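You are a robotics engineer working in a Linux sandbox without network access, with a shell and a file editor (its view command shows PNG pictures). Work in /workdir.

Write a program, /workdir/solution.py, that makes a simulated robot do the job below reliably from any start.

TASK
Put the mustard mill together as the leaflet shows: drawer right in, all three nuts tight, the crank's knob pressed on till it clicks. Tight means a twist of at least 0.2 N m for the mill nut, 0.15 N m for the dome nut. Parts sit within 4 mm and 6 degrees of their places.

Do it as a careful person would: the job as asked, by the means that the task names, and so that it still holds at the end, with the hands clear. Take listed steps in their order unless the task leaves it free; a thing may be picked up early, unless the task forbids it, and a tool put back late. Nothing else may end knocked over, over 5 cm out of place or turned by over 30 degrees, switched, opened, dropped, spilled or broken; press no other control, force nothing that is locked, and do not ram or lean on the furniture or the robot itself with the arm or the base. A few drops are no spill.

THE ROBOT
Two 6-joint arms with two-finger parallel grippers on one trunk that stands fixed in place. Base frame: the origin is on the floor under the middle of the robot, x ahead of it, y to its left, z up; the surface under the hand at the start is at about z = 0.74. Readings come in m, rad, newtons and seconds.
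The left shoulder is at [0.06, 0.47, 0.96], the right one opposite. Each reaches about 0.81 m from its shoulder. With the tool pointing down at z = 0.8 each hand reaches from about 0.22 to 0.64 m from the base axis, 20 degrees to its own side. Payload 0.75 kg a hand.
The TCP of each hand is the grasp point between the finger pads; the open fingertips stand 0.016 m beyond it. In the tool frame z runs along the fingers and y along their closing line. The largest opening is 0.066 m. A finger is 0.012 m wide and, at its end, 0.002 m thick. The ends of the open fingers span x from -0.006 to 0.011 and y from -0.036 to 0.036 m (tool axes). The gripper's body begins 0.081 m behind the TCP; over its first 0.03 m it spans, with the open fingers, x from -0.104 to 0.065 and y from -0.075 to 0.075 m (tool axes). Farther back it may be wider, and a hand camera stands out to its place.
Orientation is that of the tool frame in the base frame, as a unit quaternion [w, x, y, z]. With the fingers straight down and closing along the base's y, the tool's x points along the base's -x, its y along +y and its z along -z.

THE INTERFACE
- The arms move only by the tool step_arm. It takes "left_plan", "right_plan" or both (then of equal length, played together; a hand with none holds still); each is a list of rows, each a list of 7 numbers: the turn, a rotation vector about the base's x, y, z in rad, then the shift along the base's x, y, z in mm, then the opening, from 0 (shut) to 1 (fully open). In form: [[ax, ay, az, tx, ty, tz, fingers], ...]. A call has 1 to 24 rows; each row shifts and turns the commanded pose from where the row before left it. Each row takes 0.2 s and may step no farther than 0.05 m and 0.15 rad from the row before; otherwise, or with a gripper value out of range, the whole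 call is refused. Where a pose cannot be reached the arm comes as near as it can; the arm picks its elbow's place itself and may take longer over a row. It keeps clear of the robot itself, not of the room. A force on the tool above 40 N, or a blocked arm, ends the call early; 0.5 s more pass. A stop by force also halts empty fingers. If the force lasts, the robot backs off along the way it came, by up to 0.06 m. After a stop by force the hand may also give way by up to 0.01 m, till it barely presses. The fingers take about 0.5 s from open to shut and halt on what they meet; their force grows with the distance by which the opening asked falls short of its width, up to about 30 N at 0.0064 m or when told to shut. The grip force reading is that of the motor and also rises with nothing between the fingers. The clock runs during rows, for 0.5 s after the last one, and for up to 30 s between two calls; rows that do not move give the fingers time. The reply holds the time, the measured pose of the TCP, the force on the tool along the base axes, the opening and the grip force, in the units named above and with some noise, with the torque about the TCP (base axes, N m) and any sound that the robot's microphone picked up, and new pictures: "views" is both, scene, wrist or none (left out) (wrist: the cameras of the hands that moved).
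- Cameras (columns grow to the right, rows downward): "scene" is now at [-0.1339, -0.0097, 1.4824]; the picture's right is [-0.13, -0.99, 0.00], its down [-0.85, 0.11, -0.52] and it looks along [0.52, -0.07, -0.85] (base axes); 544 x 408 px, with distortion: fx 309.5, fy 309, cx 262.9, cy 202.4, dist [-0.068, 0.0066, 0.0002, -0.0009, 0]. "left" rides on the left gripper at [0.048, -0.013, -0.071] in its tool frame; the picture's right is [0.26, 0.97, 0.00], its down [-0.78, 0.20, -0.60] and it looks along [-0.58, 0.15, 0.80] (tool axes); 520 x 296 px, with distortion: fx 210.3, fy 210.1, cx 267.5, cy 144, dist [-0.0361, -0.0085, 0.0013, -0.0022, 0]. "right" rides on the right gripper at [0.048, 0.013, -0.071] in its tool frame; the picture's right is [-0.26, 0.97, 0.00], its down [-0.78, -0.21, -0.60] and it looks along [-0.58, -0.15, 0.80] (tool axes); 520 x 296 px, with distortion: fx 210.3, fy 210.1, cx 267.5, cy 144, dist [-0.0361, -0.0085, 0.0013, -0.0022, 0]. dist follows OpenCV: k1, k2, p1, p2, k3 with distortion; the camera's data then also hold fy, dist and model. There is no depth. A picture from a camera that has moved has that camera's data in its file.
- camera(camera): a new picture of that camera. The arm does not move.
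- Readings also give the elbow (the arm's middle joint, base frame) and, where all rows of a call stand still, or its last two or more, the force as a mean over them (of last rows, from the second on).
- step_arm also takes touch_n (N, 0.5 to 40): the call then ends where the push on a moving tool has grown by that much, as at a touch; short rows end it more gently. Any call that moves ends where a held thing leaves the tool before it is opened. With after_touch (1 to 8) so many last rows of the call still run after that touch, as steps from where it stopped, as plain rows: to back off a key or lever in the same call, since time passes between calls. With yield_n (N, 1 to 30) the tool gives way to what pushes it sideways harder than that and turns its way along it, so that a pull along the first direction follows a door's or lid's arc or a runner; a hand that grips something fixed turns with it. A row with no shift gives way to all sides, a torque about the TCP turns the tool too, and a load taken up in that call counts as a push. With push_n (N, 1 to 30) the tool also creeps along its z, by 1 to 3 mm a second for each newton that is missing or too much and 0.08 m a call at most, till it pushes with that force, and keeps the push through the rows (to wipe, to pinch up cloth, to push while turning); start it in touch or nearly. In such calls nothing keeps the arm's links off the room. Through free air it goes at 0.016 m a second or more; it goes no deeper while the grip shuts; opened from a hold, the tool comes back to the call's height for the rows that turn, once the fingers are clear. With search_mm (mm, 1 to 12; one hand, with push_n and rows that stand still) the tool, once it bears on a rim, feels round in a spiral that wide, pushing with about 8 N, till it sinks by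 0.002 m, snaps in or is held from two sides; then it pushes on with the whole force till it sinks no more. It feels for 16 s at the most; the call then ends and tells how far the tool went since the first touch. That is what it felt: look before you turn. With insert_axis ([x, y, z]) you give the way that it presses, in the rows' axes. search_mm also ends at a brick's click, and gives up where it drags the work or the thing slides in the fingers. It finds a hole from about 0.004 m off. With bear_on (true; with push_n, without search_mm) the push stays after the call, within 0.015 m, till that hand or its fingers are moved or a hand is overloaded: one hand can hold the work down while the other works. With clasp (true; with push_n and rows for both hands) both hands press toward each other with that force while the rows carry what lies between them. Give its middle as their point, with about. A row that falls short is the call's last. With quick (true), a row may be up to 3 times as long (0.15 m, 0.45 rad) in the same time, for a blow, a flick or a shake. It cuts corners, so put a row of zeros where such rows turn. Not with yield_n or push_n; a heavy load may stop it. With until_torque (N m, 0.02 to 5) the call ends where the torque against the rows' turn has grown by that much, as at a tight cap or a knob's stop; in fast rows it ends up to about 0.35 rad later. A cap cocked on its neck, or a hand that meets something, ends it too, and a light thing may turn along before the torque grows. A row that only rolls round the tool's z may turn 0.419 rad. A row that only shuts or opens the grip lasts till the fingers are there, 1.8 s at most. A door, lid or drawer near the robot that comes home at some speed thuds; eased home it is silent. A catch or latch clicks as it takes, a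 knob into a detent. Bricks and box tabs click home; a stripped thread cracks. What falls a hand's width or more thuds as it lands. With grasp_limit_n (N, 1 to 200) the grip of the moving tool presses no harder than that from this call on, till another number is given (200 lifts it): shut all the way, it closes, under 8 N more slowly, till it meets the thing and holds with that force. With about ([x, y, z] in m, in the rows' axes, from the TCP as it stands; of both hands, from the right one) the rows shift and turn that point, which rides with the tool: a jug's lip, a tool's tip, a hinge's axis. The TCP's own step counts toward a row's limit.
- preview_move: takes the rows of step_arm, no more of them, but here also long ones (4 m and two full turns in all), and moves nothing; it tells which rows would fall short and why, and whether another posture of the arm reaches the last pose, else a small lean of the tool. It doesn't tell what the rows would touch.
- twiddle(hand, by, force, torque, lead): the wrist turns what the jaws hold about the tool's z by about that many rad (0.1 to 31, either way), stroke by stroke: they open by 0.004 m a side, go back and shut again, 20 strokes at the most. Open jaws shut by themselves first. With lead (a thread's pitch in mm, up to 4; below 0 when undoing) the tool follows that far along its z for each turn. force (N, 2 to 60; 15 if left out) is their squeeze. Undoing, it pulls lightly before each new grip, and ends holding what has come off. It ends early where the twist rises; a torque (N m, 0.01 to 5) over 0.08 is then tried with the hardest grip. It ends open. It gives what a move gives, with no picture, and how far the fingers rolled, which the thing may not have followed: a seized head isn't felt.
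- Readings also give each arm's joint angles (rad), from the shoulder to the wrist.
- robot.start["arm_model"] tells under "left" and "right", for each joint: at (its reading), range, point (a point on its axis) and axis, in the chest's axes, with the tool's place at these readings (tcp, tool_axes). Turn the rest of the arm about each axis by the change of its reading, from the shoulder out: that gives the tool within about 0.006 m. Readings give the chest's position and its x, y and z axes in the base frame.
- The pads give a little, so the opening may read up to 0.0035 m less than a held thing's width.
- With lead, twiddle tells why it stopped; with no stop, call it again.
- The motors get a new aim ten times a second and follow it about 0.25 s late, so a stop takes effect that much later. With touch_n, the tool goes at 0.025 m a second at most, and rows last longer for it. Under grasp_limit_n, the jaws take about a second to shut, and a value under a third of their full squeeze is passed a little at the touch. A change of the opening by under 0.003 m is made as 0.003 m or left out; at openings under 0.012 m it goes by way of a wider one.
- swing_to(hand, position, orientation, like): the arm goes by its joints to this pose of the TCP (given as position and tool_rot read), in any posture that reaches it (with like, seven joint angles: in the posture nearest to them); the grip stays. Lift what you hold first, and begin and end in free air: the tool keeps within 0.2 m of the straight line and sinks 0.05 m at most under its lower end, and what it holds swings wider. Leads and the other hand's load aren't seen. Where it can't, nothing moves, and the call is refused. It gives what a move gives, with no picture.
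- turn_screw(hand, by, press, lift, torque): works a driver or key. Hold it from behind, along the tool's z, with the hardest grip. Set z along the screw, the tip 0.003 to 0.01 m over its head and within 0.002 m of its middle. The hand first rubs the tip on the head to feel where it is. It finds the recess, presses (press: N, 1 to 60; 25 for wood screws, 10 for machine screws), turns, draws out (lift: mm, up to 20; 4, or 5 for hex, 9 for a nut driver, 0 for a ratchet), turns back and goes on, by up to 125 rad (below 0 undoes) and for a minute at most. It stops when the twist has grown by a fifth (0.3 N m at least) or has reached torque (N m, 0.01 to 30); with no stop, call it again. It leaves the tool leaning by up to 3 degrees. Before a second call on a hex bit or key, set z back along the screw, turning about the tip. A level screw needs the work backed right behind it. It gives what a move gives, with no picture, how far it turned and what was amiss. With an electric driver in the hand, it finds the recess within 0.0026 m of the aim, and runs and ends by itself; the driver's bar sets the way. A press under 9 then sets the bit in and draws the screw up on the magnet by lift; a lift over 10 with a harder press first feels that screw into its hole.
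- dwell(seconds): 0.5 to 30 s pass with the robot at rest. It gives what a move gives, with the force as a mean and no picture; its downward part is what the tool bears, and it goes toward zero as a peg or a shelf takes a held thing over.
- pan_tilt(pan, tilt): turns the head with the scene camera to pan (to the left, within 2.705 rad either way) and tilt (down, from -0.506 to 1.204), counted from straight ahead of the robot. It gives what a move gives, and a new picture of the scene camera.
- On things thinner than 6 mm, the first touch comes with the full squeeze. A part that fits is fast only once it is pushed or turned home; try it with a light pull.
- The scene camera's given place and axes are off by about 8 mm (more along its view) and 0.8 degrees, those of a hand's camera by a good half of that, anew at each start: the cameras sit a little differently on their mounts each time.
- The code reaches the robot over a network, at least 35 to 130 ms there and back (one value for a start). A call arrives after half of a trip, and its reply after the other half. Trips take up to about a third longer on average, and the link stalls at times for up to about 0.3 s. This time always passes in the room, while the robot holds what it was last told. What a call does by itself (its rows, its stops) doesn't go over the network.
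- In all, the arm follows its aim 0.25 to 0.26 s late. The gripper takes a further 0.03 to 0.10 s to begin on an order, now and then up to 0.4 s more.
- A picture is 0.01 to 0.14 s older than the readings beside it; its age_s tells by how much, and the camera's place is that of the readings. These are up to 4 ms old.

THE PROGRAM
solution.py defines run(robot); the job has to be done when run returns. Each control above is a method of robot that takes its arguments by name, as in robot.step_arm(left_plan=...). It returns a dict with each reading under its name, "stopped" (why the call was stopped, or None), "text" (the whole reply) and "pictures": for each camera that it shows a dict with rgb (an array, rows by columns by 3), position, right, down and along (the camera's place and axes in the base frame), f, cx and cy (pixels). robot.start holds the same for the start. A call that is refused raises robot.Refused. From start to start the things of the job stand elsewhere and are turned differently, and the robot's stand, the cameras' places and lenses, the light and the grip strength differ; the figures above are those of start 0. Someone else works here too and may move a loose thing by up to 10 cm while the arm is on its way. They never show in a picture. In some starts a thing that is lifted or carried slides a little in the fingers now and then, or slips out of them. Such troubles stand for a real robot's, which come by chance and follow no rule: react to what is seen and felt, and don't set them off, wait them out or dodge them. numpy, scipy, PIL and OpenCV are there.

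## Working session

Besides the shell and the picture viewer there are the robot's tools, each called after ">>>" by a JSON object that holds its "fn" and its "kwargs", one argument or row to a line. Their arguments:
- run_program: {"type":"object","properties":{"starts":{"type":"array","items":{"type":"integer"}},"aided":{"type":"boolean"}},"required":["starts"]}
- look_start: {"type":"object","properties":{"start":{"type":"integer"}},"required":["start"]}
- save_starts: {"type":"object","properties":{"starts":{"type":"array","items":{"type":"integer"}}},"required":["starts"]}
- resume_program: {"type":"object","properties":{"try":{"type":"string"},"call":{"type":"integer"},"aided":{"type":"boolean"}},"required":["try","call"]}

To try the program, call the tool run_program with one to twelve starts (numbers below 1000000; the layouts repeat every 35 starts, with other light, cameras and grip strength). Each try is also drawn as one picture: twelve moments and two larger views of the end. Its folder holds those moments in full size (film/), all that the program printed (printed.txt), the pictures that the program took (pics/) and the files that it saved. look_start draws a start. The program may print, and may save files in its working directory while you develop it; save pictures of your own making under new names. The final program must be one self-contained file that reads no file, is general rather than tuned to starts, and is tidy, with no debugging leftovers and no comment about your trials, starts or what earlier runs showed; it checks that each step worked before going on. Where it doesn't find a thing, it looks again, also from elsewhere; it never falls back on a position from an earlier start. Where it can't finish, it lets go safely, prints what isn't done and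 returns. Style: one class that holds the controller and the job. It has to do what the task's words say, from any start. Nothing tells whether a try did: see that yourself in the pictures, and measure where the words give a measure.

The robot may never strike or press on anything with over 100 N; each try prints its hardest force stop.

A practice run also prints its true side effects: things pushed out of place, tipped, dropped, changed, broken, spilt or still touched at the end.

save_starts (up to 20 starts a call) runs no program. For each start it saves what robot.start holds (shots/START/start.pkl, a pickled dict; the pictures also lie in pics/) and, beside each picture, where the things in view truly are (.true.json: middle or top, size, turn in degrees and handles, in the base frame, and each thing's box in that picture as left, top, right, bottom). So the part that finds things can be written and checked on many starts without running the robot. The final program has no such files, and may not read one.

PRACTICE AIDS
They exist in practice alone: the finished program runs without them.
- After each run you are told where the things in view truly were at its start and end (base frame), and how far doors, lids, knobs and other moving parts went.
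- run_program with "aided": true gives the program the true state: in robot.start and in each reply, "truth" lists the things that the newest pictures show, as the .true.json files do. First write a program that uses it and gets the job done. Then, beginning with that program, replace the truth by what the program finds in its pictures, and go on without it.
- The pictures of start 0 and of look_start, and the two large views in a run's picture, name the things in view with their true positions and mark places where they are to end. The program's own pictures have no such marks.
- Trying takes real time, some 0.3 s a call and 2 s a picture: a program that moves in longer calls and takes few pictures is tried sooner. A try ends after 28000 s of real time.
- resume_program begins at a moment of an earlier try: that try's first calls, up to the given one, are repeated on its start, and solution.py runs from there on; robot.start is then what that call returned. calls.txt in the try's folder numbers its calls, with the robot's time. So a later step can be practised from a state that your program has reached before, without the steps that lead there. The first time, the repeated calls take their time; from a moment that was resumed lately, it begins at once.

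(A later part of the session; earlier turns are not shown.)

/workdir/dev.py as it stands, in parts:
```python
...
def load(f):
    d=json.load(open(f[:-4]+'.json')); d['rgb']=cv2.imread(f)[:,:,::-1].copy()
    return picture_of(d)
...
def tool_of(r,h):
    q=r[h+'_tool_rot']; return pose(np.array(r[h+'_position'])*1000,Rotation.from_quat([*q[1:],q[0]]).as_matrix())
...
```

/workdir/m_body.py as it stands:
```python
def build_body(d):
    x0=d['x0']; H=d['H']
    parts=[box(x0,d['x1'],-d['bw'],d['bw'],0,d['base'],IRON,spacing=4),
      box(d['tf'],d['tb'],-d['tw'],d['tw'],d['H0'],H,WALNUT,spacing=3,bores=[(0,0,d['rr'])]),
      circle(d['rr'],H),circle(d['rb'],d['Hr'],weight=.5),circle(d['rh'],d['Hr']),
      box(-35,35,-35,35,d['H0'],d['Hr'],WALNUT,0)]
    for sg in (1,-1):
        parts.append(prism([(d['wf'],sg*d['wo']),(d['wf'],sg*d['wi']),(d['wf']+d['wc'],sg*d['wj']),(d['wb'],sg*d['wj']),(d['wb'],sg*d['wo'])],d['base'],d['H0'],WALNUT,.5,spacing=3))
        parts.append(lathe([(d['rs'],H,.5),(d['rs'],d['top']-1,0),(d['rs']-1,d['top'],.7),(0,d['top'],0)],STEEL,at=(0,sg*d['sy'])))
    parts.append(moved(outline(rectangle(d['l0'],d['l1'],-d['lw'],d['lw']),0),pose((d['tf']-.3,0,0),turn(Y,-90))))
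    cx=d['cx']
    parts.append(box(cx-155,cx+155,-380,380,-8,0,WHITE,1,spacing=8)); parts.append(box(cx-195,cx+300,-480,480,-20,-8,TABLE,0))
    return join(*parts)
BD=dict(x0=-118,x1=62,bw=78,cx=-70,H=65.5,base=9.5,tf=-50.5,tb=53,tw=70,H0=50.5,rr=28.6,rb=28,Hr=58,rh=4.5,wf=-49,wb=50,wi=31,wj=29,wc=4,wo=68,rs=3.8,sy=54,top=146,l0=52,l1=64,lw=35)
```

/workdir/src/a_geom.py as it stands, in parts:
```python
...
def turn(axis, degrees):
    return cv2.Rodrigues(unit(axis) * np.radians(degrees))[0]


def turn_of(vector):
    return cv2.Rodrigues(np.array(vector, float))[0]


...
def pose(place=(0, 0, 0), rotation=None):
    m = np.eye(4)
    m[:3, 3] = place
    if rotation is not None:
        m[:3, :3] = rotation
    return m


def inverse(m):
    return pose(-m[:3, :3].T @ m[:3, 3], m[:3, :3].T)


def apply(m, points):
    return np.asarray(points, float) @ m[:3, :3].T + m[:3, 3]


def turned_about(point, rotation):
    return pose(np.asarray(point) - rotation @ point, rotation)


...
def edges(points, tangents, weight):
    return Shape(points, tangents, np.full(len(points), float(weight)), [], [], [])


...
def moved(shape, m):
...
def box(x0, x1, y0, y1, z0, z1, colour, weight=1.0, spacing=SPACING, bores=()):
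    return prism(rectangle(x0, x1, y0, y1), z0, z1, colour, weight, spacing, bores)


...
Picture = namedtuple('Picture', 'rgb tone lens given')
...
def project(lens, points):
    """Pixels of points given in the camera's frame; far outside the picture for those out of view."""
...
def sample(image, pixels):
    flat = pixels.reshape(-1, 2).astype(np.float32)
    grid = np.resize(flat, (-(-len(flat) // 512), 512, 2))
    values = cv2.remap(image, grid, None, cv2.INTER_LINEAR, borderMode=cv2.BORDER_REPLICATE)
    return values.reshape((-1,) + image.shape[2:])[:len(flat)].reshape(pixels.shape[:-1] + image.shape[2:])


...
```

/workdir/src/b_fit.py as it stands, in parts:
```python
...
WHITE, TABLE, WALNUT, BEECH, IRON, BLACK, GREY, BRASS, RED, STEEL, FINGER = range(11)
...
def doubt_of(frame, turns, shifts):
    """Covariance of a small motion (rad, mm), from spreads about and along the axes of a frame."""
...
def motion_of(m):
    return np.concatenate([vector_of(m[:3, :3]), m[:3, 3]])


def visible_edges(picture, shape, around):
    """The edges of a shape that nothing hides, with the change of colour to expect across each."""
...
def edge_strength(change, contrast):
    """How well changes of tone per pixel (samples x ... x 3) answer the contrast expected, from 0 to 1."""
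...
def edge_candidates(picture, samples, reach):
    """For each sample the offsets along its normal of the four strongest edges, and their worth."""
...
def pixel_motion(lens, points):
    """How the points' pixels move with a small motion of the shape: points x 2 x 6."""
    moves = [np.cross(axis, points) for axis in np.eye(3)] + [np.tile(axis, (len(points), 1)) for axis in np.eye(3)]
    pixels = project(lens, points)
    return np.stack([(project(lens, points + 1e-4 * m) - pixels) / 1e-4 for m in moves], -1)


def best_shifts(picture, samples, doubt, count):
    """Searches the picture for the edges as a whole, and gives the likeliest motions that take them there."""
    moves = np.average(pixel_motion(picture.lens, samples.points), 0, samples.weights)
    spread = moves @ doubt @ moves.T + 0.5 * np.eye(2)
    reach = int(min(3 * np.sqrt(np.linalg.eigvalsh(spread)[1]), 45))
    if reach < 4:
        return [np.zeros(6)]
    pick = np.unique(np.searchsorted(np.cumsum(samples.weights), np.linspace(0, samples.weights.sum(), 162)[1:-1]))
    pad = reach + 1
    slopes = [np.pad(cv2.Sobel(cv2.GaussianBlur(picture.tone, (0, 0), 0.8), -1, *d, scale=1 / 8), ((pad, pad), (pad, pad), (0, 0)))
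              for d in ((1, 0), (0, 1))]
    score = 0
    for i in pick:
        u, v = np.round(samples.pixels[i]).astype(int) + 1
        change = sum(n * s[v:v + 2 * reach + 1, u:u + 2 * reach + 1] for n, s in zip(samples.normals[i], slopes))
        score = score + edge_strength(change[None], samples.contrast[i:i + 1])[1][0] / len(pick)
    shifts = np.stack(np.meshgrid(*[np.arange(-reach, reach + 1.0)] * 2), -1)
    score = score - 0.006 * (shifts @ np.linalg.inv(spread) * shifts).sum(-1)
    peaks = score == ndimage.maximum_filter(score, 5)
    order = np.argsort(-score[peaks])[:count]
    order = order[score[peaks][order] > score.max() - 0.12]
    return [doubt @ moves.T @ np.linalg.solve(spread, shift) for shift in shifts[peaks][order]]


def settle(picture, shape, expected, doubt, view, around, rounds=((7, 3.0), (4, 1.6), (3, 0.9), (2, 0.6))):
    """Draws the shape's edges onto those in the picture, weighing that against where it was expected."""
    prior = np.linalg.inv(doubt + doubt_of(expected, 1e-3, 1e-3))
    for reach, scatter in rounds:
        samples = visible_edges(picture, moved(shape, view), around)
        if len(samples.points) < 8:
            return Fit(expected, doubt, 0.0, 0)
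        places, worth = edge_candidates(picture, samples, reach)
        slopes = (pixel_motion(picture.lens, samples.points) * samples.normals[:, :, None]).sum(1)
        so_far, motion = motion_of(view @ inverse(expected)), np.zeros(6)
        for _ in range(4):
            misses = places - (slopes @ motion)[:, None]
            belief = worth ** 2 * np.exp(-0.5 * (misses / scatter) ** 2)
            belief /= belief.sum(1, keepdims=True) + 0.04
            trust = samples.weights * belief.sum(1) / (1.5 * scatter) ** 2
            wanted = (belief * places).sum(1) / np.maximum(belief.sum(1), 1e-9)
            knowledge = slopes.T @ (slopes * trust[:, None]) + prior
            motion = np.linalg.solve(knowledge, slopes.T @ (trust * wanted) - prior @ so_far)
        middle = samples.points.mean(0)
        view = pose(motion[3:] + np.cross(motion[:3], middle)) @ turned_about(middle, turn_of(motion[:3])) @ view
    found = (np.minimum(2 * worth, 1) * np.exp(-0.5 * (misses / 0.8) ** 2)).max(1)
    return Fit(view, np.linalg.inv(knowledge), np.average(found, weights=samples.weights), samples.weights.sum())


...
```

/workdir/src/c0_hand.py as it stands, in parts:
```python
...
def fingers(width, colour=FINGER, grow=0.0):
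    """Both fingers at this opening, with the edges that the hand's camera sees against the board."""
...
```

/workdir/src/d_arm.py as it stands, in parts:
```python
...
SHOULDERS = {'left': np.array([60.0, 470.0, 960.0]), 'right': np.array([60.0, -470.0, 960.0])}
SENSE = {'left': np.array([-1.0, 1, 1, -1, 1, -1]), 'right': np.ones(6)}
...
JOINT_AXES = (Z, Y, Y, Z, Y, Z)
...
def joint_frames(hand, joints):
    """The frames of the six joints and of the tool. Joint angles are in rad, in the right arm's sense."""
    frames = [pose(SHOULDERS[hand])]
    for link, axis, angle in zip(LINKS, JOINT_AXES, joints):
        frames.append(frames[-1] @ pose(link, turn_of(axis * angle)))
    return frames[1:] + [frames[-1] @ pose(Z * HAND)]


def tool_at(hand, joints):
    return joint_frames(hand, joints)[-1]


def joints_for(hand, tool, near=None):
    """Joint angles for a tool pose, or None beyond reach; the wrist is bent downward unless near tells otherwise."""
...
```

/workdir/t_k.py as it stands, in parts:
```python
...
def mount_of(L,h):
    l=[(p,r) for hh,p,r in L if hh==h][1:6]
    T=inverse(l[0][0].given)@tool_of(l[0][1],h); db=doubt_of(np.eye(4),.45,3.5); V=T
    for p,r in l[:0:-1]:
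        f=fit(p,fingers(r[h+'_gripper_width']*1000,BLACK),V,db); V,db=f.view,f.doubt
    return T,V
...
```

View /workdir/pics/m.png

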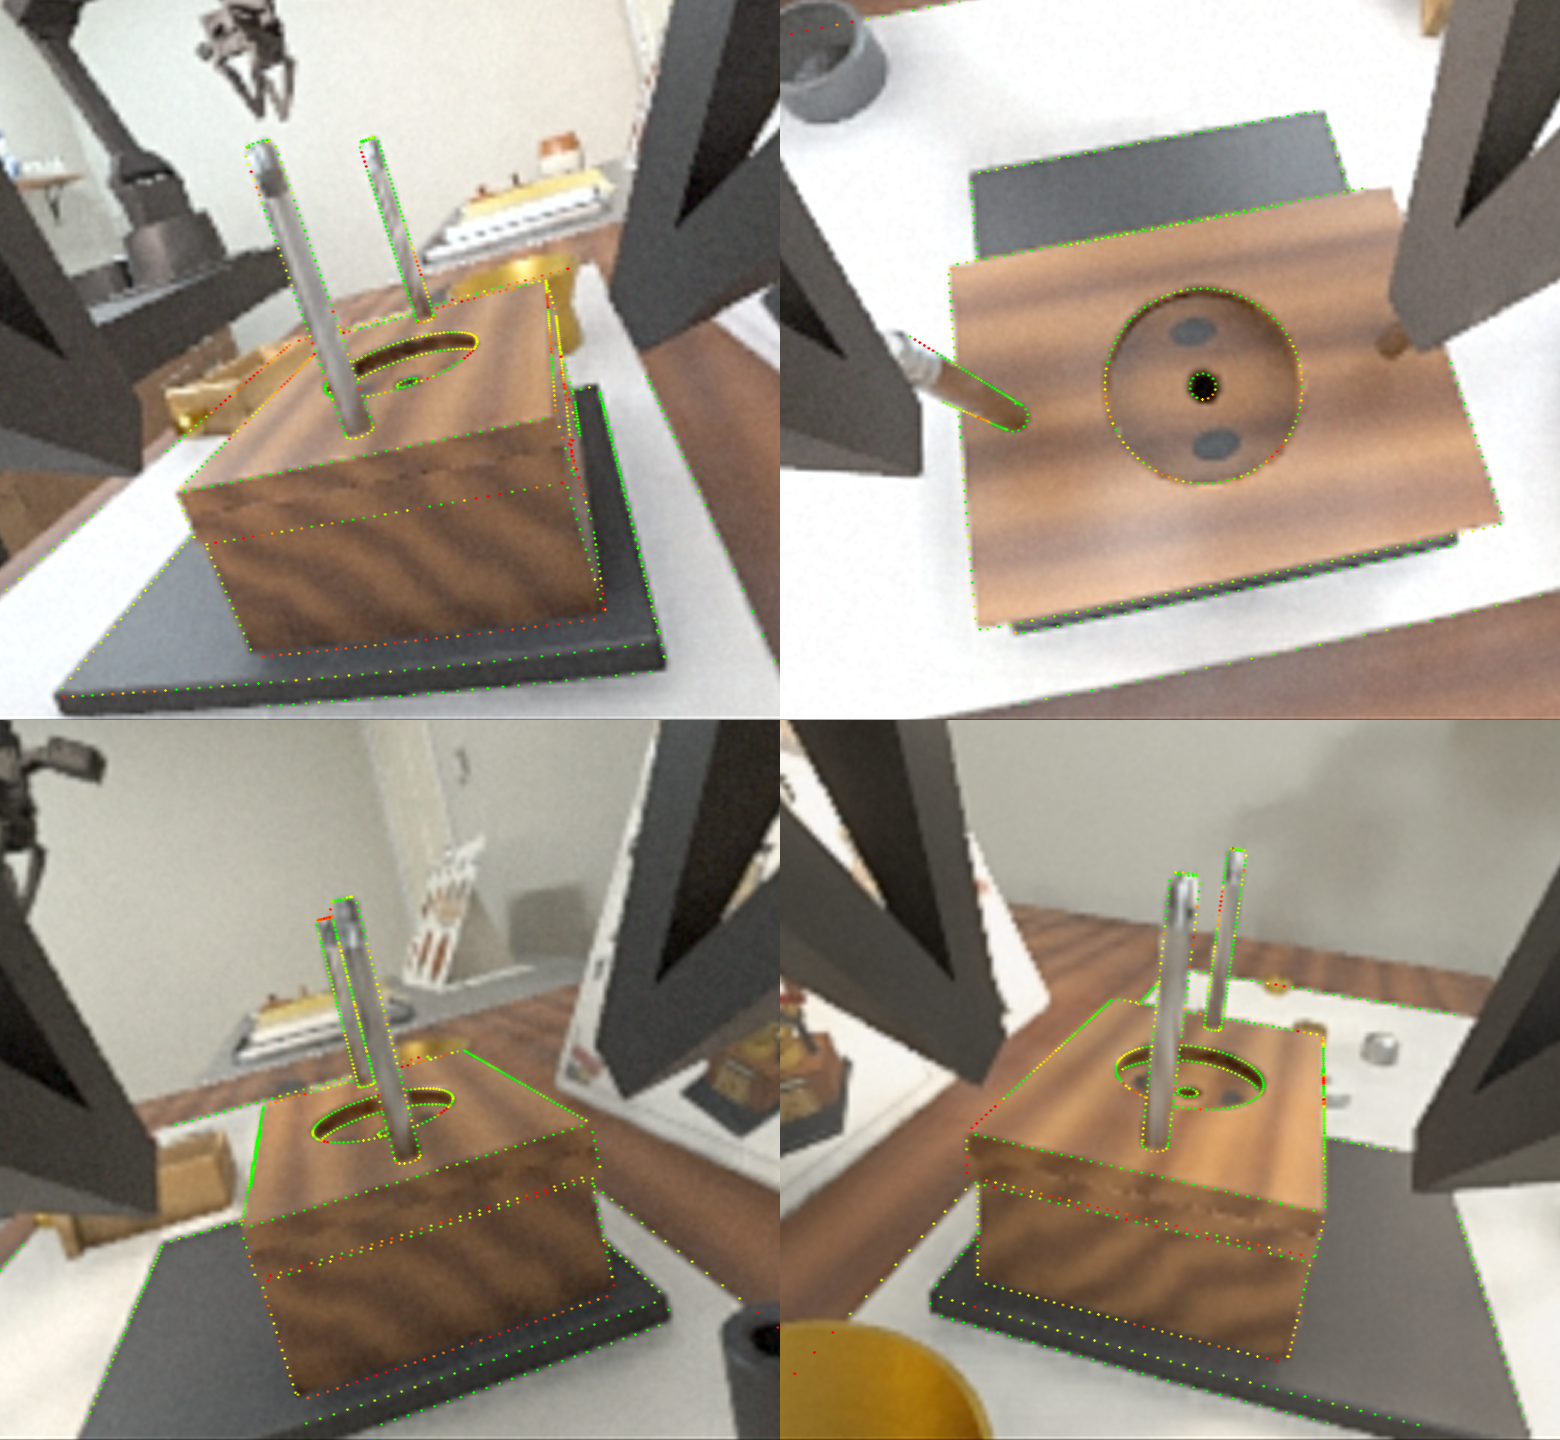

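```bash
cd /workdir && cat >> m_body.py <<'EOF'
BD=dict(x0=-118.3,x1=62,bw=78,cx=-70,H=64.2,base=8,tf=-50.4,tb=53,tw=70.3,H0=48,rr=28.1,rb=29,Hr=56.3,rh=4,wf=-50,wb=50.6,wi=32,wj=29.3,wc=5,wo=68,rs=4,sy=54.9,top=145.2,l0=48.4,l1=62.4,lw=36)
EOF
python3 t_k.py > /dev/null; cat > t_k2.py <<'EOF'
exec(open('dev.py').read())
items=pickle.load(open('body_items.pkl','rb'))
def torques(F):
    # gravity moment about each joint axis (N m, rough masses)
    ms=[(1,F[1][:3,3]*.3+F[2][:3,3]*.7,0.8),(2,F[2][:3,3]*.5+F[4][:3,3]*.5,0.8),(4,F[4][:3,3]*.5+F[6][:3,3]*.5,0.3),(5,apply(F[6],(-15,0,-100)),0.6)]
    return np.array([sum(np.cross(c-F[j][:3,3],-Z*9.81e-3*m)@(F[j][:3,:3]@JOINT_AXES[j]) for k,c,m in ms if k>=j) for j in range(6)])
for key in sorted({(i['run'],i['h']) for i in items}):
    its=[i for i in items if (i['run'],i['h'])==key]; h=key[1]
    Q=[joints_for(h,inverse(inverse(i['picture'][3]))@i['T'],np.delete(i['r'][h+'_joint angles'],2)*SENSE[h]) for i in its]
    Q=[np.delete(i['r'][h+'_joint angles'],2)*SENSE[h] for i in its]
    tq=[torques(joint_frames(h,q)) for q in Q]
    # difference reading-tool vs own FK
    dfk=np.array([motion_of(inverse(tool_at(h,q))@tool_of(i['r'],h)) for q,i in zip(Q,its)])
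    print(key,'FK-vs-read',np.degrees(dfk[:,:3].mean(0)),dfk[:,3:].mean(0),np.degrees(dfk[:,:3].std(0)),dfk[:,3:].std(0))
    true=[i['W']@inverse(i['view'])@i['V'] for i in its]
    def res(v,mode):
        out=[]
        for q,t,T,i in zip(Q,tq,true,its):
            dq=v[:6]+(v[6:12]*t if mode>0 else 0)
            P=tool_of(i['r'],h)@inverse(tool_at(h,q))@tool_at(h,q+dq)
            if mode>1: P=P@pose(v[15:18],turn_of(v[12:15]))
            if mode>2: P=pose(v[21:24])@turned_about(SHOULDERS[h],turn_of(v[18:21]))@P
            m=motion_of(inverse(P)@T); out.append([*np.degrees(m[:3])*3,*m[3:]])
        return np.concatenate([np.ravel(out),v[:6]/.05,v[6:12]/.02,v[12:15]/.01,v[15:18]/3,v[18:21]/.01,v[21:24]/3])
    print('  raw',np.sqrt((res(np.zeros(24),0)[:-24].reshape(-1,6)**2).mean(0))/(3,3,3,1,1,1))
    for mode in range(4):
        s=least_squares(res,np.zeros(24),args=(mode,),x_scale='jac')
        print('  ',mode,np.sqrt((s.fun[:-24].reshape(-1,6)**2).mean(0))/(3,3,3,1,1,1),'off',np.degrees(s.x[:6]),'comp',np.degrees(s.x[6:12]) if mode else '', (np.degrees(s.x[12:15]),s.x[15:18]) if mode>1 else '',(np.degrees(s.x[18:21]),s.x[21:24]) if mode>2 else '')
EOF
python3 t_k2.py | sed 's/array//g'
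```

```text
('011_start2', 'left') FK-vs-read [ 0.01 -0.05 -0.07] [-0.07 -0.14  0.06] [0.04 0.04 0.07] [0.42 0.32 0.32]
  raw [1.66 1.07 0.37 2.3  2.11 5.76]
   0 [0.24 0.2  0.22 3.05 1.76 1.14] off [ 0.07 -1.63  2.44 -0.59 -2.42  1.03] comp   
   1 [0.33 0.48 0.11 1.6  1.3  1.15] off [ 0.06 -2.49  0.93 -1.16 -2.44  0.94] comp [-0.    0.09  0.39  2.05  0.1  -0.03]  
   2 [0.15 0.18 0.09 0.64 0.77 0.63] off [-0.09 -1.05  0.07 -0.81 -1.67  0.66] comp [-0.    0.07  0.14  0.66 -0.21 -0.  ] (([-0.53, -0.07,  0.03]), ([ 3.8 , -1.5 , -4.88])) 
   3 [0.14 0.14 0.09 0.41 0.5  0.56] off [ 0.01 -0.14  0.24 -0.76 -1.74  0.63] comp [-0.    0.04 -0.12  0.4   0.07 -0.  ] (([-0.29, -0.01,  0.03]), ([ 2.4 , -0.48, -4.6 ])) (([ 0.12, -0.11, -0.01]), ([-4.34,  2.36,  1.14]))
('011_start2', 'right') FK-vs-read [ 0.   -0.05  0.04] [-0.18  0.09 -0.07] [0.08 0.05 0.06] [0.35 0.2  0.37]
  raw [1.46 1.16 2.65 2.05 3.28 8.71]
   0 [0.43 0.44 0.23 2.42 1.98 1.75] off [-0.36  1.65 -1.32  0.5   1.69  2.21] comp   
   1 [0.49 0.46 0.37 1.47 1.76 1.01] off [-0.35  2.63 -3.19  0.34  1.57  2.28] comp [ 0.   -0.12  0.55 -1.49 -1.78  0.09]  
   2 [0.23 0.19 0.23 0.91 0.92 0.74] off [-0.45  1.53 -0.66  0.34  1.48  2.09] comp [-0.   -0.07 -0.07 -0.35  0.12  0.06] (([-0.59, -0.12,  0.08]), ([-1.89,  1.13,  5.02])) 
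   3 [0.14 0.13 0.19 0.51 0.63 0.51] off [-0.22 -0.12 -0.37  0.41  1.46  2.25] comp [ 0.    0.    0.14  0.1  -0.27  0.03] (([-0.52, -0.15,  0.09]), ([-1.73,  1.94,  4.86])) (([-0.14,  0.07, -0.02]), ([ 4.9 ,  0.77, -2.57]))
('011_start20', 'left') FK-vs-read [-0.04 -0.01 -0.04] [ 0.17 -0.04  0.21] [0.08 0.06 0.05] [0.29 0.3  0.34]
  raw [0.54 0.37 3.44 1.48 1.22 0.65]
   0 [0.3  0.17 0.14 0.48 0.92 0.65] off [-0.06  0.02 -0.01  0.24  0.45  3.25] comp   
   1 [0.26 0.19 0.13 0.39 0.77 0.65] off [-0.03 -0.25  1.23  0.12  0.63  3.3 ] comp [ 0.    0.04 -0.33  0.44 -0.25  0.02]  
   2 [0.19 0.07 0.12 0.4  0.72 0.63] off [-0.15  0.07  0.11  0.46  0.49  2.91] comp [-0.    0.02 -0.09  0.14 -0.09  0.03] (([ 0.29, -0.15,  0.12]), ([ 0.51,  0.04, -1.26])) 
   3 [0.19 0.06 0.12 0.39 0.7  0.62] off [-0.13 -0.03  0.47  0.41  0.49  2.89] comp [ 0.    0.03 -0.15  0.22 -0.04  0.03] (([ 0.35, -0.19,  0.12]), ([ 0.74, -0.08, -1.04])) (([-0.03, -0.16, -0.02]), ([ 0.41, -0.47, -0.05]))
('011_start20', 'right') FK-vs-read [-0.04 -0.03  0.06] [0.02 0.06 0.09] [0.06 0.06 0.05] [0.29 0.23 0.32]
  raw [1.73 1.99 2.71 2.05 2.56 2.3 ]
   0 [0.24 0.12 0.14 0.46 0.53 0.75] off [-1.35  0.2  -0.07  2.54  0.69  0.96] comp   
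   1 [0.24 0.12 0.14 0.39 0.5  0.76] off [-1.35  0.03 -0.4   2.53  0.7   0.96] comp [-0.    0.02  0.09  0.11  0.35 -0.06]  
   2 [0.17 0.11 0.14 0.33 0.4  0.76] off [-1.36  0.24 -0.06  2.56  0.54  0.91] comp [ 0.    0.    0.03 -0.12  0.01 -0.05] (([ 0.16, -0.07,  0.04]), ([-0.05,  0.22, -1.24])) 
   3 [0.12 0.08 0.13 0.31 0.34 0.74] off [-0.94 -0.13  0.51  2.41  0.51  1.31] comp [-0.    0.03 -0.05  0.03  0.02 -0.05] (([ 0.13, -0.07,  0.05]), ([-0.2 ,  0.58, -0.82])) (([ 0.14,  0.09, -0.03]), ([ 2.54, -1.34,  0.01]))
('011_start4', 'left') FK-vs-read [-0.   -0.03 -0.03] [-0.1   0.06  0.01] [0.07 0.06 0.05] [0.3  0.31 0.37]
  raw [1.13 1.53 1.77 2.62 5.24 3.81]
   0 [0.27 0.33 0.1  1.07 0.8  0.67] off [ 1.15  0.33 -0.23 -2.49  0.95  0.58] comp   
   1 [0.3  0.33 0.08 0.95 0.77 0.64] off [ 1.14  0.24 -1.26 -2.45  0.9   0.53] comp [-0.    0.01  0.28  0.07 -0.06 -0.01]  
   2 [0.18 0.22 0.09 0.44 0.41 0.95] off [ 0.94  0.33 -1.64 -2.25  0.82  0.27] comp [-0.    0.    0.38  0.09 -0.02 -0.01] (([ 0.19, -0.2 ,  0.01]), ([ 0.09,  1.66, -1.11])) 
   3 [0.15 0.17 0.09 0.33 0.34 0.48] off [ 0.84  0.11 -0.28 -2.43  0.88  0.11] comp [ 0.    0.04  0.05  0.08  0.08 -0.01] (([ 0.41, -0.19,  0.  ]), ([ 0.59,  1.18, -0.49])) (([ 0.21, -0.49,  0.03]), ([ 1.24,  0.59, -0.54]))
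('011_start4', 'right') FK-vs-read [-0.   -0.05  0.05] [-0.09  0.11  0.02] [0.07 0.06 0.07] [0.33 0.28 0.27]
  raw [1.44 1.92 0.82 2.86 3.8  4.37]
   0 [0.29 0.42 0.25 1.54 1.16 0.97] off [-0.92 -0.74  1.39  2.78 -1.44 -1.95] comp   
   1 [0.33 0.49 0.17 1.08 1.1  0.9 ] off [-0.91 -0.87 -0.34  2.78 -1.46 -1.89] comp [ 0.    0.01  0.48  0.49 -0.4  -0.06]  
   2 [0.24 0.24 0.14 0.51 0.81 0.89] off [-0.86 -0.31 -1.01  2.66 -1.16 -1.7 ] comp [-0.   -0.01  0.5   0.42 -0.12 -0.04] (([ 0.08, -0.51, -0.07]), ([ 1.4 ,  0.46, -1.6 ])) 
   3 [0.21 0.17 0.12 0.33 0.75 0.45] off [-1.01 -0.2   0.19  2.8  -1.02 -1.74] comp [ 0.   -0.    0.08  0.14 -0.03  0.  ] (([-0.31, -0.46, -0.07]), ([ 1.32, -0.18, -1.31])) (([-0.39, -0.32, -0.05]), ([-2.79,  0.52, -0.7 ]))
('011_start7', 'left') FK-vs-read [-0.03 -0.05 -0.05] [-0.09 -0.    0.07] [0.08 0.05 0.06] [0.33 0.34 0.23]
  raw [1.65 2.33 1.25 2.41 6.19 3.44]
   0 [0.66 0.24 0.12 0.59 0.87 0.73] off [ 1.45  0.12 -0.27 -3.31  1.32  1.87] comp   
   1 [0.62 0.29 0.1  0.55 0.93 0.75] off [ 1.46  0.22  0.03 -3.35  1.42  1.89] comp [ 0.   -0.01 -0.09  0.26 -0.21 -0.04]  
   2 [0.18 0.15 0.08 0.42 0.45 0.45] off [ 1.29  0.06 -0.43 -3.04  1.19  1.53] comp [-0.   -0.    0.06  0.29  0.22 -0.01] (([ 0.65, -0.18,  0.06]), ([0.16, 1.39, 0.01])) 
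   3 [0.15 0.14 0.08 0.38 0.42 0.42] off [ 1.06  0.36 -0.76 -2.97  1.14  1.38] comp [-0.   -0.01  0.14  0.38  0.24 -0.02] (([ 0.51, -0.1 ,  0.06]), ([-0.22,  1.05, -0.3 ])) (([-0.3 , -0.09,  0.04]), ([ 1.17,  1.56, -0.75]))
('011_start7', 'right') FK-vs-read [ 0.03 -0.04  0.03] [0.04 0.06 0.09] [0.07 0.07 0.04] [0.23 0.29 0.24]
  raw [0.94 1.01 2.47 4.99 3.83 7.63]
   0 [0.55 0.27 0.19 3.29 3.31 2.52] off [-0.06 -1.97  2.47  1.21 -1.71 -2.93] comp   
   1 [0.65 0.65 0.26 2.1  2.83 2.05] off [-0.06 -2.52  1.97  1.24 -1.6  -2.88] comp [0.   0.07 0.09 2.24 0.62 0.08]  
   2 [0.32 0.21 0.14 0.56 1.06 1.04] off [-0.28 -0.27 -0.48  1.22 -1.06 -3.  ] comp [ 0.    0.01  0.31  0.47  0.03 -0.04] (([ 0.01, -0.49, -0.12]), ([ 3.86,  3.35, -8.75])) 
   3 [0.25 0.17 0.15 0.5  0.89 0.62] off [-0.59  0.51 -0.18  1.41 -1.01 -3.24] comp [-0.   -0.02  0.13  0.39 -0.06 -0.03] (([-0.39, -0.37, -0.13]), ([ 3.14,  2.67, -9.19])) (([-0.17, -0.54, -0.03]), ([-3.88,  0.8 , -0.79]))
```

```bash
cd /workdir && cat > t_l.py <<'EOF'
exec(open('dev.py').read()); exec(open('m_body.py').read())
items=pickle.load(open('body_items.pkl','rb')); body=build_body(BD)
for it in items: it['picture']=Picture(*it['picture']); it['around']=[moved(fingers(66,grow=2),it['V'])]
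def lensfit(its,B,sig):
    l0=np.array(its[0]['picture'].lens,float); v=np.zeros(len(B))
    for reach,sc in ((4,1.5),(3,1),(2,.7),(2,.5),(2,.5),(2,.5),(2,.5)):
        lens=l0+v@B; A=np.diag(1/sig**2); b=-v/sig**2; keep=[]; ms=[]
        for it in its:
            p=it['picture']._replace(lens=tuple(lens)); s=visible_edges(p,moved(body,it['view']),it['around'])
            Jd=np.stack([((project(tuple(lens+1e-5*k),s.points)-s.pixels)*s.normals).sum(1)/1e-5 for k in B],1)
            Jp=(pixel_motion(p.lens,s.points)*s.normals[:,:,None]).sum(1)
            pl,w=edge_candidates(p,s,reach); be=w**2*np.exp(-.5*(pl/sc)**2); be/=be.sum(1,keepdims=True)+.04
            tr=s.weights*be.sum(1)/(1.5*sc)**2; wa=(be*pl).sum(1)/np.maximum(be.sum(1),1e-9)
            Hi=np.linalg.inv(Jp.T@(Jp*tr[:,None])); Bm=Jp.T@(Jd*tr[:,None]); g=Jp.T@(tr*wa)
            A=A+Jd.T@(Jd*tr[:,None])-Bm.T@Hi@Bm; b=b+Jd.T@(tr*wa)-Bm.T@Hi@g; keep.append((Hi,Bm,g,s.points.mean(0)))
            ms.append(np.average((np.minimum(2*w,1)*np.exp(-.5*(pl/.8)**2)).max(1),weights=s.weights))
        dv=np.linalg.solve(A,b); v+=dv
        for it,(Hi,Bm,g,c) in zip(its,keep):
            m=Hi@(g-Bm@dv); it['view']=pose(m[3:]+np.cross(m[:3],c))@turned_about(c,turn_of(m[:3]))@it['view']
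    return v,np.sqrt(np.diag(np.linalg.inv(A))),np.mean(ms),tuple(l0+v@B)
B=np.eye(8); B[0,1]=1; B[4:]*=.01
for key in sorted({(i['run'],i['h']) for i in items}):
    its=[i for i in items if (i['run'],i['h'])==key]
    v,sd,m,lens=lensfit(its,B,np.array([5,2,5,5,3,1,.3,.3]))
    print(key,np.array(its[0]['picture'].lens)*(1,1,1,1,100,100,100,100),'\n   d',v,'sd',sd,round(m,3),round(np.mean([i['f'][2] for i in its]),3))
    for it in its: it['lens']=lens
pickle.dump([{**it,'picture':tuple(it['picture']),'around':None} for it in items],open('body_items2.pkl','wb'))
EOF
time python3 t_l.py; python3 -c "
import json
for s in (0,2,7,20): 
  for c in ('left','scene'): print(json.load(open(f'shots/{s}/pics/000_{c}.json')))"
```

```text
('011_start2', 'left') [210.3  210.1  267.5  144.    -3.61  -0.85   0.13  -0.22] 
   d [-0.92 -0.6  -0.45 -2.24 -1.21  0.2  -0.32 -0.28] sd [0.5  0.19 0.73 0.64 0.35 0.2  0.06 0.09] 0.711 0.706
('011_start2', 'right') [210.3  210.1  267.5  144.    -3.61  -0.85   0.13  -0.22] 
   d [ 0.75 -0.02  0.46 -0.02 -0.24  0.04 -0.13  0.07] sd [0.32 0.12 0.38 0.32 0.14 0.06 0.03 0.03] 0.796 0.793
('011_start20', 'left') [210.3  210.1  267.5  144.    -3.61  -0.85   0.13  -0.22] 
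   d [-0.5  -0.73 -0.04 -3.16 -0.51  0.12 -0.25 -0.21] sd [0.48 0.18 0.67 0.58 0.32 0.14 0.05 0.08] 0.742 0.736
('011_start20', 'right') [210.3  210.1  267.5  144.    -3.61  -0.85   0.13  -0.22] 
   d [ 1.61 -0.09 -1.07 -0.41  0.09 -0.09 -0.11  0.04] sd [0.38 0.13 0.41 0.37 0.15 0.07 0.04 0.04] 0.794 0.791
('011_start4', 'left') [210.3  210.1  267.5  144.    -3.61  -0.85   0.13  -0.22] 
   d [-0.31 -1.   -0.38 -1.66 -0.99  0.61 -0.44  0.06] sd [0.49 0.17 0.65 0.49 0.3  0.17 0.05 0.07] 0.766 0.759
('011_start4', 'right') [210.3  210.1  267.5  144.    -3.61  -0.85   0.13  -0.22] 
   d [-0.6  -0.1  -0.33 -2.17  0.3  -0.08 -0.27  0.07] sd [0.43 0.17 0.49 0.53 0.27 0.12 0.04 0.04] 0.754 0.746
('011_start7', 'left') [210.3  210.1  267.5  144.    -3.61  -0.85   0.13  -0.22] 
   d [ 0.06 -0.5   0.3  -0.94 -0.55  0.39 -0.29  0.11] sd [0.46 0.17 0.69 0.52 0.28 0.15 0.05 0.07] 0.767 0.764
('011_start7', 'right') [210.3  210.1  267.5  144.    -3.61  -0.85   0.13  -0.22] 
   d [-0.01 -0.11 -0.53 -1.82  0.8  -0.32 -0.26 -0.03] sd [0.41 0.16 0.49 0.46 0.24 0.11 0.03 0.05] 0.771 0.763
{'position': [0.2731, 0.1378, 1.1239], 'right': [-0.2546, 0.9669, 0.0206], 'down': [0.7843, 0.194, 0.5892], 'along': [0.5657, 0.1662, -0.8077], 'f': 210.3, 'cx': 267.5, 'cy': 144.0, 'fy': 210.1, 'dist': [-0.0361, -0.0085, 0.0013, -0.0022, 0], 'model': 'radial', 'age_s': 0.094}
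{'position': [-0.1339, -0.0097, 1.4824], 'right': [-0.1315, -0.9913, 0.0], 'down': [-0.8453, 0.1122, -0.5224], 'along': [0.5178, -0.0687, -0.8527], 'f': 309.5, 'cx': 262.9, 'cy': 202.4, 'fy': 309.0, 'dist': [-0.068, 0.0066, 0.0002, -0.0009, 0], 'model': 'radial', 'age_s': 0.11}
{'position': [0.2954, 0.0742, 1.0537], 'right': [-0.2521, 0.9675, 0.0211], 'down': [0.7845, 0.1916, 0.5898], 'along': [0.5666, 0.1652, -0.8072], 'f': 210.3, 'cx': 267.5, 'cy': 144.0, 'fy': 210.1, 'dist': [-0.0361, -0.0085, 0.0013, -0.0022, 0], 'model': 'radial', 'age_s': 0.119}
{'position': [-0.1292, -0.0217, 1.4903], 'right': [-0.2696, -0.963, 0.0], 'down': [-0.7655, 0.2143, -0.6066], 'along': [0.5842, -0.1635, -0.795], 'f': 312.0, 'cx': 262.9, 'cy': 202.4, 'fy': 311.5, 'dist': [-0.068, 0.0066, 0.0002, -0.0009, 0], 'model': 'radial', 'age_s': 0.093}
{'position': [0.2667, 0.1508, 1.1485], 'right': [-0.2518, 0.9676, 0.0179], 'down': [0.783, 0.1928, 0.5914], 'along': [0.5688, 0.1629, -0.8062], 'f': 210.3, 'cx': 267.5, 'cy': 144.0, 'fy': 210.1, 'dist': [-0.0361, -0.0085, 0.0013, -0.0022, 0], 'model': 'radial', 'age_s': 0.074}
{'position': [-0.1351, -0.0053, 1.4806], 'right': [-0.0738, -0.9973, 0.0], 'down': [-0.8628, 0.0639, -0.5015], 'along': [0.5002, -0.037, -0.8651], 'f': 270.5, 'cx': 262.9, 'cy': 202.4, 'fy': 270.1, 'dist': [-0.068, 0.0066, 0.0002, -0.0009, 0], 'model': 'radial', 'age_s': 0.082}
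{'position': [0.2411, -0.0009, 1.1307], 'right': [-0.2516, 0.9676, 0.0225], 'down': [0.7832, 0.19, 0.5919], 'along': [0.5685, 0.1666, -0.8056], 'f': 210.3, 'cx': 267.5, 'cy': 144.0, 'fy': 210.1, 'dist': [-0.0361, -0.0085, 0.0013, -0.0022, 0], 'model': 'radial', 'age_s': 0.033}
{'position': [-0.135, -0.0082, 1.481], 'right': [-0.1136, -0.9935, 0.0], 'down': [-0.8565, 0.0979, -0.5068], 'along': [0.5035, -0.0576, -0.8621], 'f': 297.1, 'cx': 262.9, 'cy': 202.4, 'fy': 296.7, 'dist': [-0.068, 0.0066, 0.0002, -0.0009, 0], 'model': 'radial', 'age_s': 0.045}
real	0m9.327s
user	0m8.625s
sys	0m0.899s
```

```bash
cd /workdir && python3 - <<'EOF'
s=open('src/b_fit.py').read()
a=s.index('def best_shifts'); b=s.index('def settle')
new='''def likely_motions(picture, samples, doubt, count):
    """Tries a lattice of motions within the doubt, and gives those that put most edges on edges."""
    pick = np.searchsorted(np.cumsum(samples.weights), np.linspace(0, samples.weights.sum(), 92)[1:-1])
    points, normals = samples.points[pick], samples.normals[pick]
    variances, axes = np.linalg.eigh(doubt)
    root = axes * np.sqrt(np.maximum(variances, 0))
    slopes = (pixel_motion(picture.lens, points) * normals[:, :, None]).sum(1) @ root
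    variances, axes = np.linalg.eigh(slopes.T @ slopes / len(pick))
    spreads, step = np.sqrt(np.maximum(variances, 1e-9)), 1.2
    while np.prod(2 * (3 * spreads // step) + 1) > 7000:
        step *= 1.1
    lattice = np.stack(np.meshgrid(*[np.arange(-n, n + 1) for n in 3 * spreads // step]), -1).reshape(-1, 6) * step
    lattice = lattice[((lattice / spreads) ** 2).sum(1) < 11]
    motions = lattice / spreads @ (root @ axes).T
    pixels = project(picture.lens, points + np.cross(motions[:, None, :3], points) + motions[:, None, 3:])
    tone, gap = cv2.GaussianBlur(picture.tone, (0, 0), 0.35 * step), 0.3 + 0.6 * step
    change = 0.4 * (sample(tone, pixels + gap * normals) - sample(tone, pixels - gap * normals))
    score = edge_strength(change.transpose(1, 0, 2), samples.contrast[pick])[1].mean(0)
    score -= 0.006 * ((lattice / spreads) ** 2).sum(1)
    chosen, least = [], score.max() - 0.1
    while len(chosen) < count and score.max() > least:
        chosen.append(score.argmax())
        score[np.linalg.norm(lattice - lattice[chosen[-1]], axis=1) < 1.5 + step] = -1
    return motions[chosen]


'''
s=s[:a]+new+s[b:]
s=s.replace("best_shifts(picture","likely_motions(picture")
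s=s.replace("rounds=((7, 3.0), (4, 1.6), (3, 0.9), (2, 0.6))","rounds=((6, 2.4), (4, 1.4), (3, 0.8), (2, 0.6))")
open('src/b_fit.py','w').write(s)
s=open('t_k.py').read()
s=s.replace("db=doubt_of(np.eye(4),.45,3.5); V=T","db=doubt_of(np.eye(4),(.3,.5,.5),(3,3,5.5)); V=T")
s=s.replace("V,db=f.view,f.doubt","V,db=f.view,f.doubt; print(round(f.match,2),inverse(V)[:3,3]-inverse(T)[:3,3],end=' ')")
s=s.replace("fingers(r[h+'_gripper_width']*1000,BLACK),V,db)","fingers(r[h+'_gripper_width']*1000,BLACK),V,db,[moved(box(-900,900,-900,900,500,510,WHITE,0),T@turned_about((0,0,0),turn(Y,-35)))])")
open('t_k.py','w').write(s)
EOF
time python3 t_k.py; python3 t_k2.py | sed 's/array//g' | grep -v -e raw -e '^   1' -e '^   3'
```

```text
0.97 [-5.4  -2.16 10.68] 0.96 [-5.42 -2.13 10.64] 0.95 [-5.4  -2.33 10.59] 0.9 [-5.37 -2.38 10.56] 011_start2 right [-5.37 -2.38 10.56]
[0.83 0.81 0.82 0.72 0.76 0.78 0.8  0.81 0.82 0.79 0.79 0.79 0.8  0.79 0.83 0.78]
0.79 [ 2.48  0.21 -8.05] 0.83 [ 2.51  0.46 -7.85] 0.77 [ 2.55  0.58 -7.72] 0.76 [ 2.61  0.87 -7.75] 011_start2 left [ 2.61  0.87 -7.75]
[0.76 0.73 0.66 0.72 0.68 0.73 0.72 0.7  0.72 0.71 0.72 0.76 0.65 0.7  0.67 0.7 ]
0.9 [-4.51 -1.87  4.47] 0.85 [-4.46 -1.92  4.49] 0.93 [-4.41 -1.95  4.47] 0.91 [-4.37 -2.04  4.44] 011_start4 right [-4.37 -2.04  4.44]
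[0.7  0.7  0.72 0.72 0.72 0.8  0.8  0.72 0.73 0.77 0.74 0.72 0.73 0.78 0.78 0.81]
0.79 [-0.33  2.47  0.09] 0.86 [-0.31  2.56  0.12] 0.88 [-0.27  2.62  0.1 ] 0.85 [-0.24  2.67  0.07] 011_start4 left [-0.24  2.67  0.07]
[0.8  0.79 0.8  0.81 0.75 0.77 0.78 0.73 0.74 0.75 0.79 0.76 0.74 0.73 0.69 0.71]
0.96 [ 5.65  0.58 -9.16] 0.94 [ 5.69  0.58 -9.11] 0.95 [ 5.69  0.61 -9.17] 0.91 [ 5.74  0.37 -9.22] 011_start7 right [ 5.74  0.37 -9.22]
[0.72 0.7  0.76 0.79 0.75 0.77 0.79 0.81 0.78 0.73 0.82 0.76 0.72 0.78 0.78 0.8 ]
0.78 [-1.76 -4.2   0.45] 0.86 [-1.77 -4.23  0.56] 0.88 [-1.71 -4.23  0.55] 0.88 [-1.67 -4.18  0.54] 011_start7 left [-1.67 -4.18  0.54]
[0.79 0.78 0.78 0.77 0.78 0.74 0.73 0.73 0.72 0.76 0.76 0.81 0.77 0.76 0.78 0.75]
0.86 [ 1.62  1.25 -7.16] 0.89 [ 1.64  1.2  -7.14] 0.94 [ 1.67  1.05 -7.11] 0.88 [ 1.76  0.86 -7.09] 011_start20 right [ 1.76  0.86 -7.09]
[0.78 0.81 0.83 0.79 0.77 0.78 0.75 0.8  0.76 0.76 0.79 0.85 0.8  0.78 0.8  0.78]
0.77 [ 1.79  1.94 -2.  ] 0.75 [ 1.84  2.2  -1.99] 0.85 [ 1.79  2.5  -1.93] 0.82 [ 1.8   2.75 -1.96] 011_start20 left [ 1.8   2.75 -1.96]
[0.73 0.73 0.74 0.74 0.74 0.71 0.77 0.72 0.76 0.78 0.74 0.75 0.74 0.77 0.71 0.67]
('011_start2', 'left') FK-vs-read [ 0.01 -0.05 -0.07] [-0.07 -0.14  0.06] [0.04 0.04 0.07] [0.42 0.32 0.32]
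   0 [0.26 0.31 0.22 2.16 1.28 0.81] off [-0.14 -0.91  1.65 -0.7  -2.27  0.57] comp   
   2 [0.16 0.18 0.1  0.6  0.79 0.61] off [-0.11 -0.91 -0.09 -0.8  -1.65  0.36] comp [ 0.    0.06  0.17  0.58 -0.27 -0.  ] (([-0.37, -0.27,  0.01]), ([ 2.21, -2.06, -1.38])) 
('011_start2', 'right') FK-vs-read [ 0.   -0.05  0.04] [-0.18  0.09 -0.07] [0.08 0.05 0.06] [0.35 0.2  0.37]
   0 [0.3  0.17 0.17 1.25 1.07 0.98] off [-0.48  0.76 -0.72  0.42  1.38  1.59] comp   
   2 [0.29 0.2  0.21 0.92 0.92 0.77] off [-0.44  1.53 -0.71  0.33  1.47  1.58] comp [-0.   -0.07 -0.05 -0.31  0.16  0.05] (([-0.05, -0.15,  0.06]), ([ 0.13, -0.26, -0.56])) 
('011_start20', 'left') FK-vs-read [-0.04 -0.01 -0.04] [ 0.17 -0.04  0.21] [0.08 0.06 0.05] [0.29 0.3  0.34]
   0 [0.28 0.16 0.13 0.45 0.85 0.73] off [-0.06  0.01 -0.    0.25  0.44  3.22] comp   
   2 [0.17 0.07 0.1  0.41 0.64 0.68] off [-0.16  0.18 -0.42  0.5   0.46  2.85] comp [ 0.    0.01  0.03  0.16 -0.04  0.01] (([ 0.28, -0.18,  0.11]), ([ 0.47,  0.05, -1.67])) 
('011_start20', 'right') FK-vs-read [-0.04 -0.03  0.06] [0.02 0.06 0.09] [0.06 0.06 0.05] [0.29 0.23 0.32]
   0 [0.24 0.11 0.14 0.46 0.53 0.74] off [-1.35  0.21 -0.07  2.53  0.69  1.01] comp   
   2 [0.17 0.11 0.14 0.33 0.39 0.76] off [-1.37  0.25 -0.05  2.56  0.54  0.96] comp [ 0.    0.    0.03 -0.12  0.01 -0.05] (([ 0.17, -0.05,  0.04]), ([-0.05,  0.23, -1.24])) 
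('011_start4', 'left') FK-vs-read [-0.   -0.03 -0.03] [-0.1   0.06  0.01] [0.07 0.06 0.05] [0.3  0.31 0.37]
   0 [0.29 0.35 0.1  1.06 0.79 0.67] off [ 1.16  0.33 -0.23 -2.5   0.95  0.6 ] comp   
   2 [0.18 0.22 0.09 0.44 0.41 0.95] off [ 0.94  0.31 -1.62 -2.25  0.82  0.28] comp [-0.    0.01  0.38  0.08 -0.02 -0.01] (([ 0.21, -0.22,  0.01]), ([ 0.09,  1.66, -1.08])) 
('011_start4', 'right') FK-vs-read [-0.   -0.05  0.05] [-0.09  0.11  0.02] [0.07 0.06 0.07] [0.33 0.28 0.27]
   0 [0.29 0.44 0.25 1.54 1.15 0.95] off [-0.92 -0.75  1.4   2.79 -1.44 -1.95] comp   
   2 [0.24 0.24 0.14 0.5  0.8  0.88] off [-0.86 -0.32 -0.98  2.66 -1.16 -1.7 ] comp [ 0.   -0.01  0.49  0.41 -0.11 -0.04] (([ 0.08, -0.53, -0.07]), ([ 1.42,  0.48, -1.57])) 
('011_start7', 'left') FK-vs-read [-0.03 -0.05 -0.05] [-0.09 -0.    0.07] [0.08 0.05 0.06] [0.33 0.34 0.23]
   0 [0.65 0.27 0.12 0.6  0.86 0.72] off [ 1.45  0.11 -0.25 -3.31  1.31  1.88] comp   
   2 [0.17 0.15 0.08 0.42 0.44 0.44] off [ 1.29  0.05 -0.43 -3.04  1.19  1.53] comp [ 0.   -0.    0.06  0.28  0.21 -0.01] (([ 0.64, -0.23,  0.06]), ([ 0.19,  1.39, -0.05])) 
('011_start7', 'right') FK-vs-read [ 0.03 -0.04  0.03] [0.04 0.06 0.09] [0.07 0.07 0.04] [0.23 0.29 0.24]
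   0 [0.42 0.32 0.22 1.24 1.24 1.28] off [-0.23 -0.55  1.2   1.16 -1.41 -4.07] comp   
   2 [0.32 0.21 0.15 0.54 1.01 1.02] off [-0.28 -0.19 -0.63  1.22 -1.06 -3.97] comp [-0.    0.01  0.34  0.42 -0.   -0.04] (([ 0.24, -0.47, -0.16]), ([ 1.16,  0.72, -1.61])) 
real	0m13.640s
user	0m13.316s
sys	0m0.649s
```

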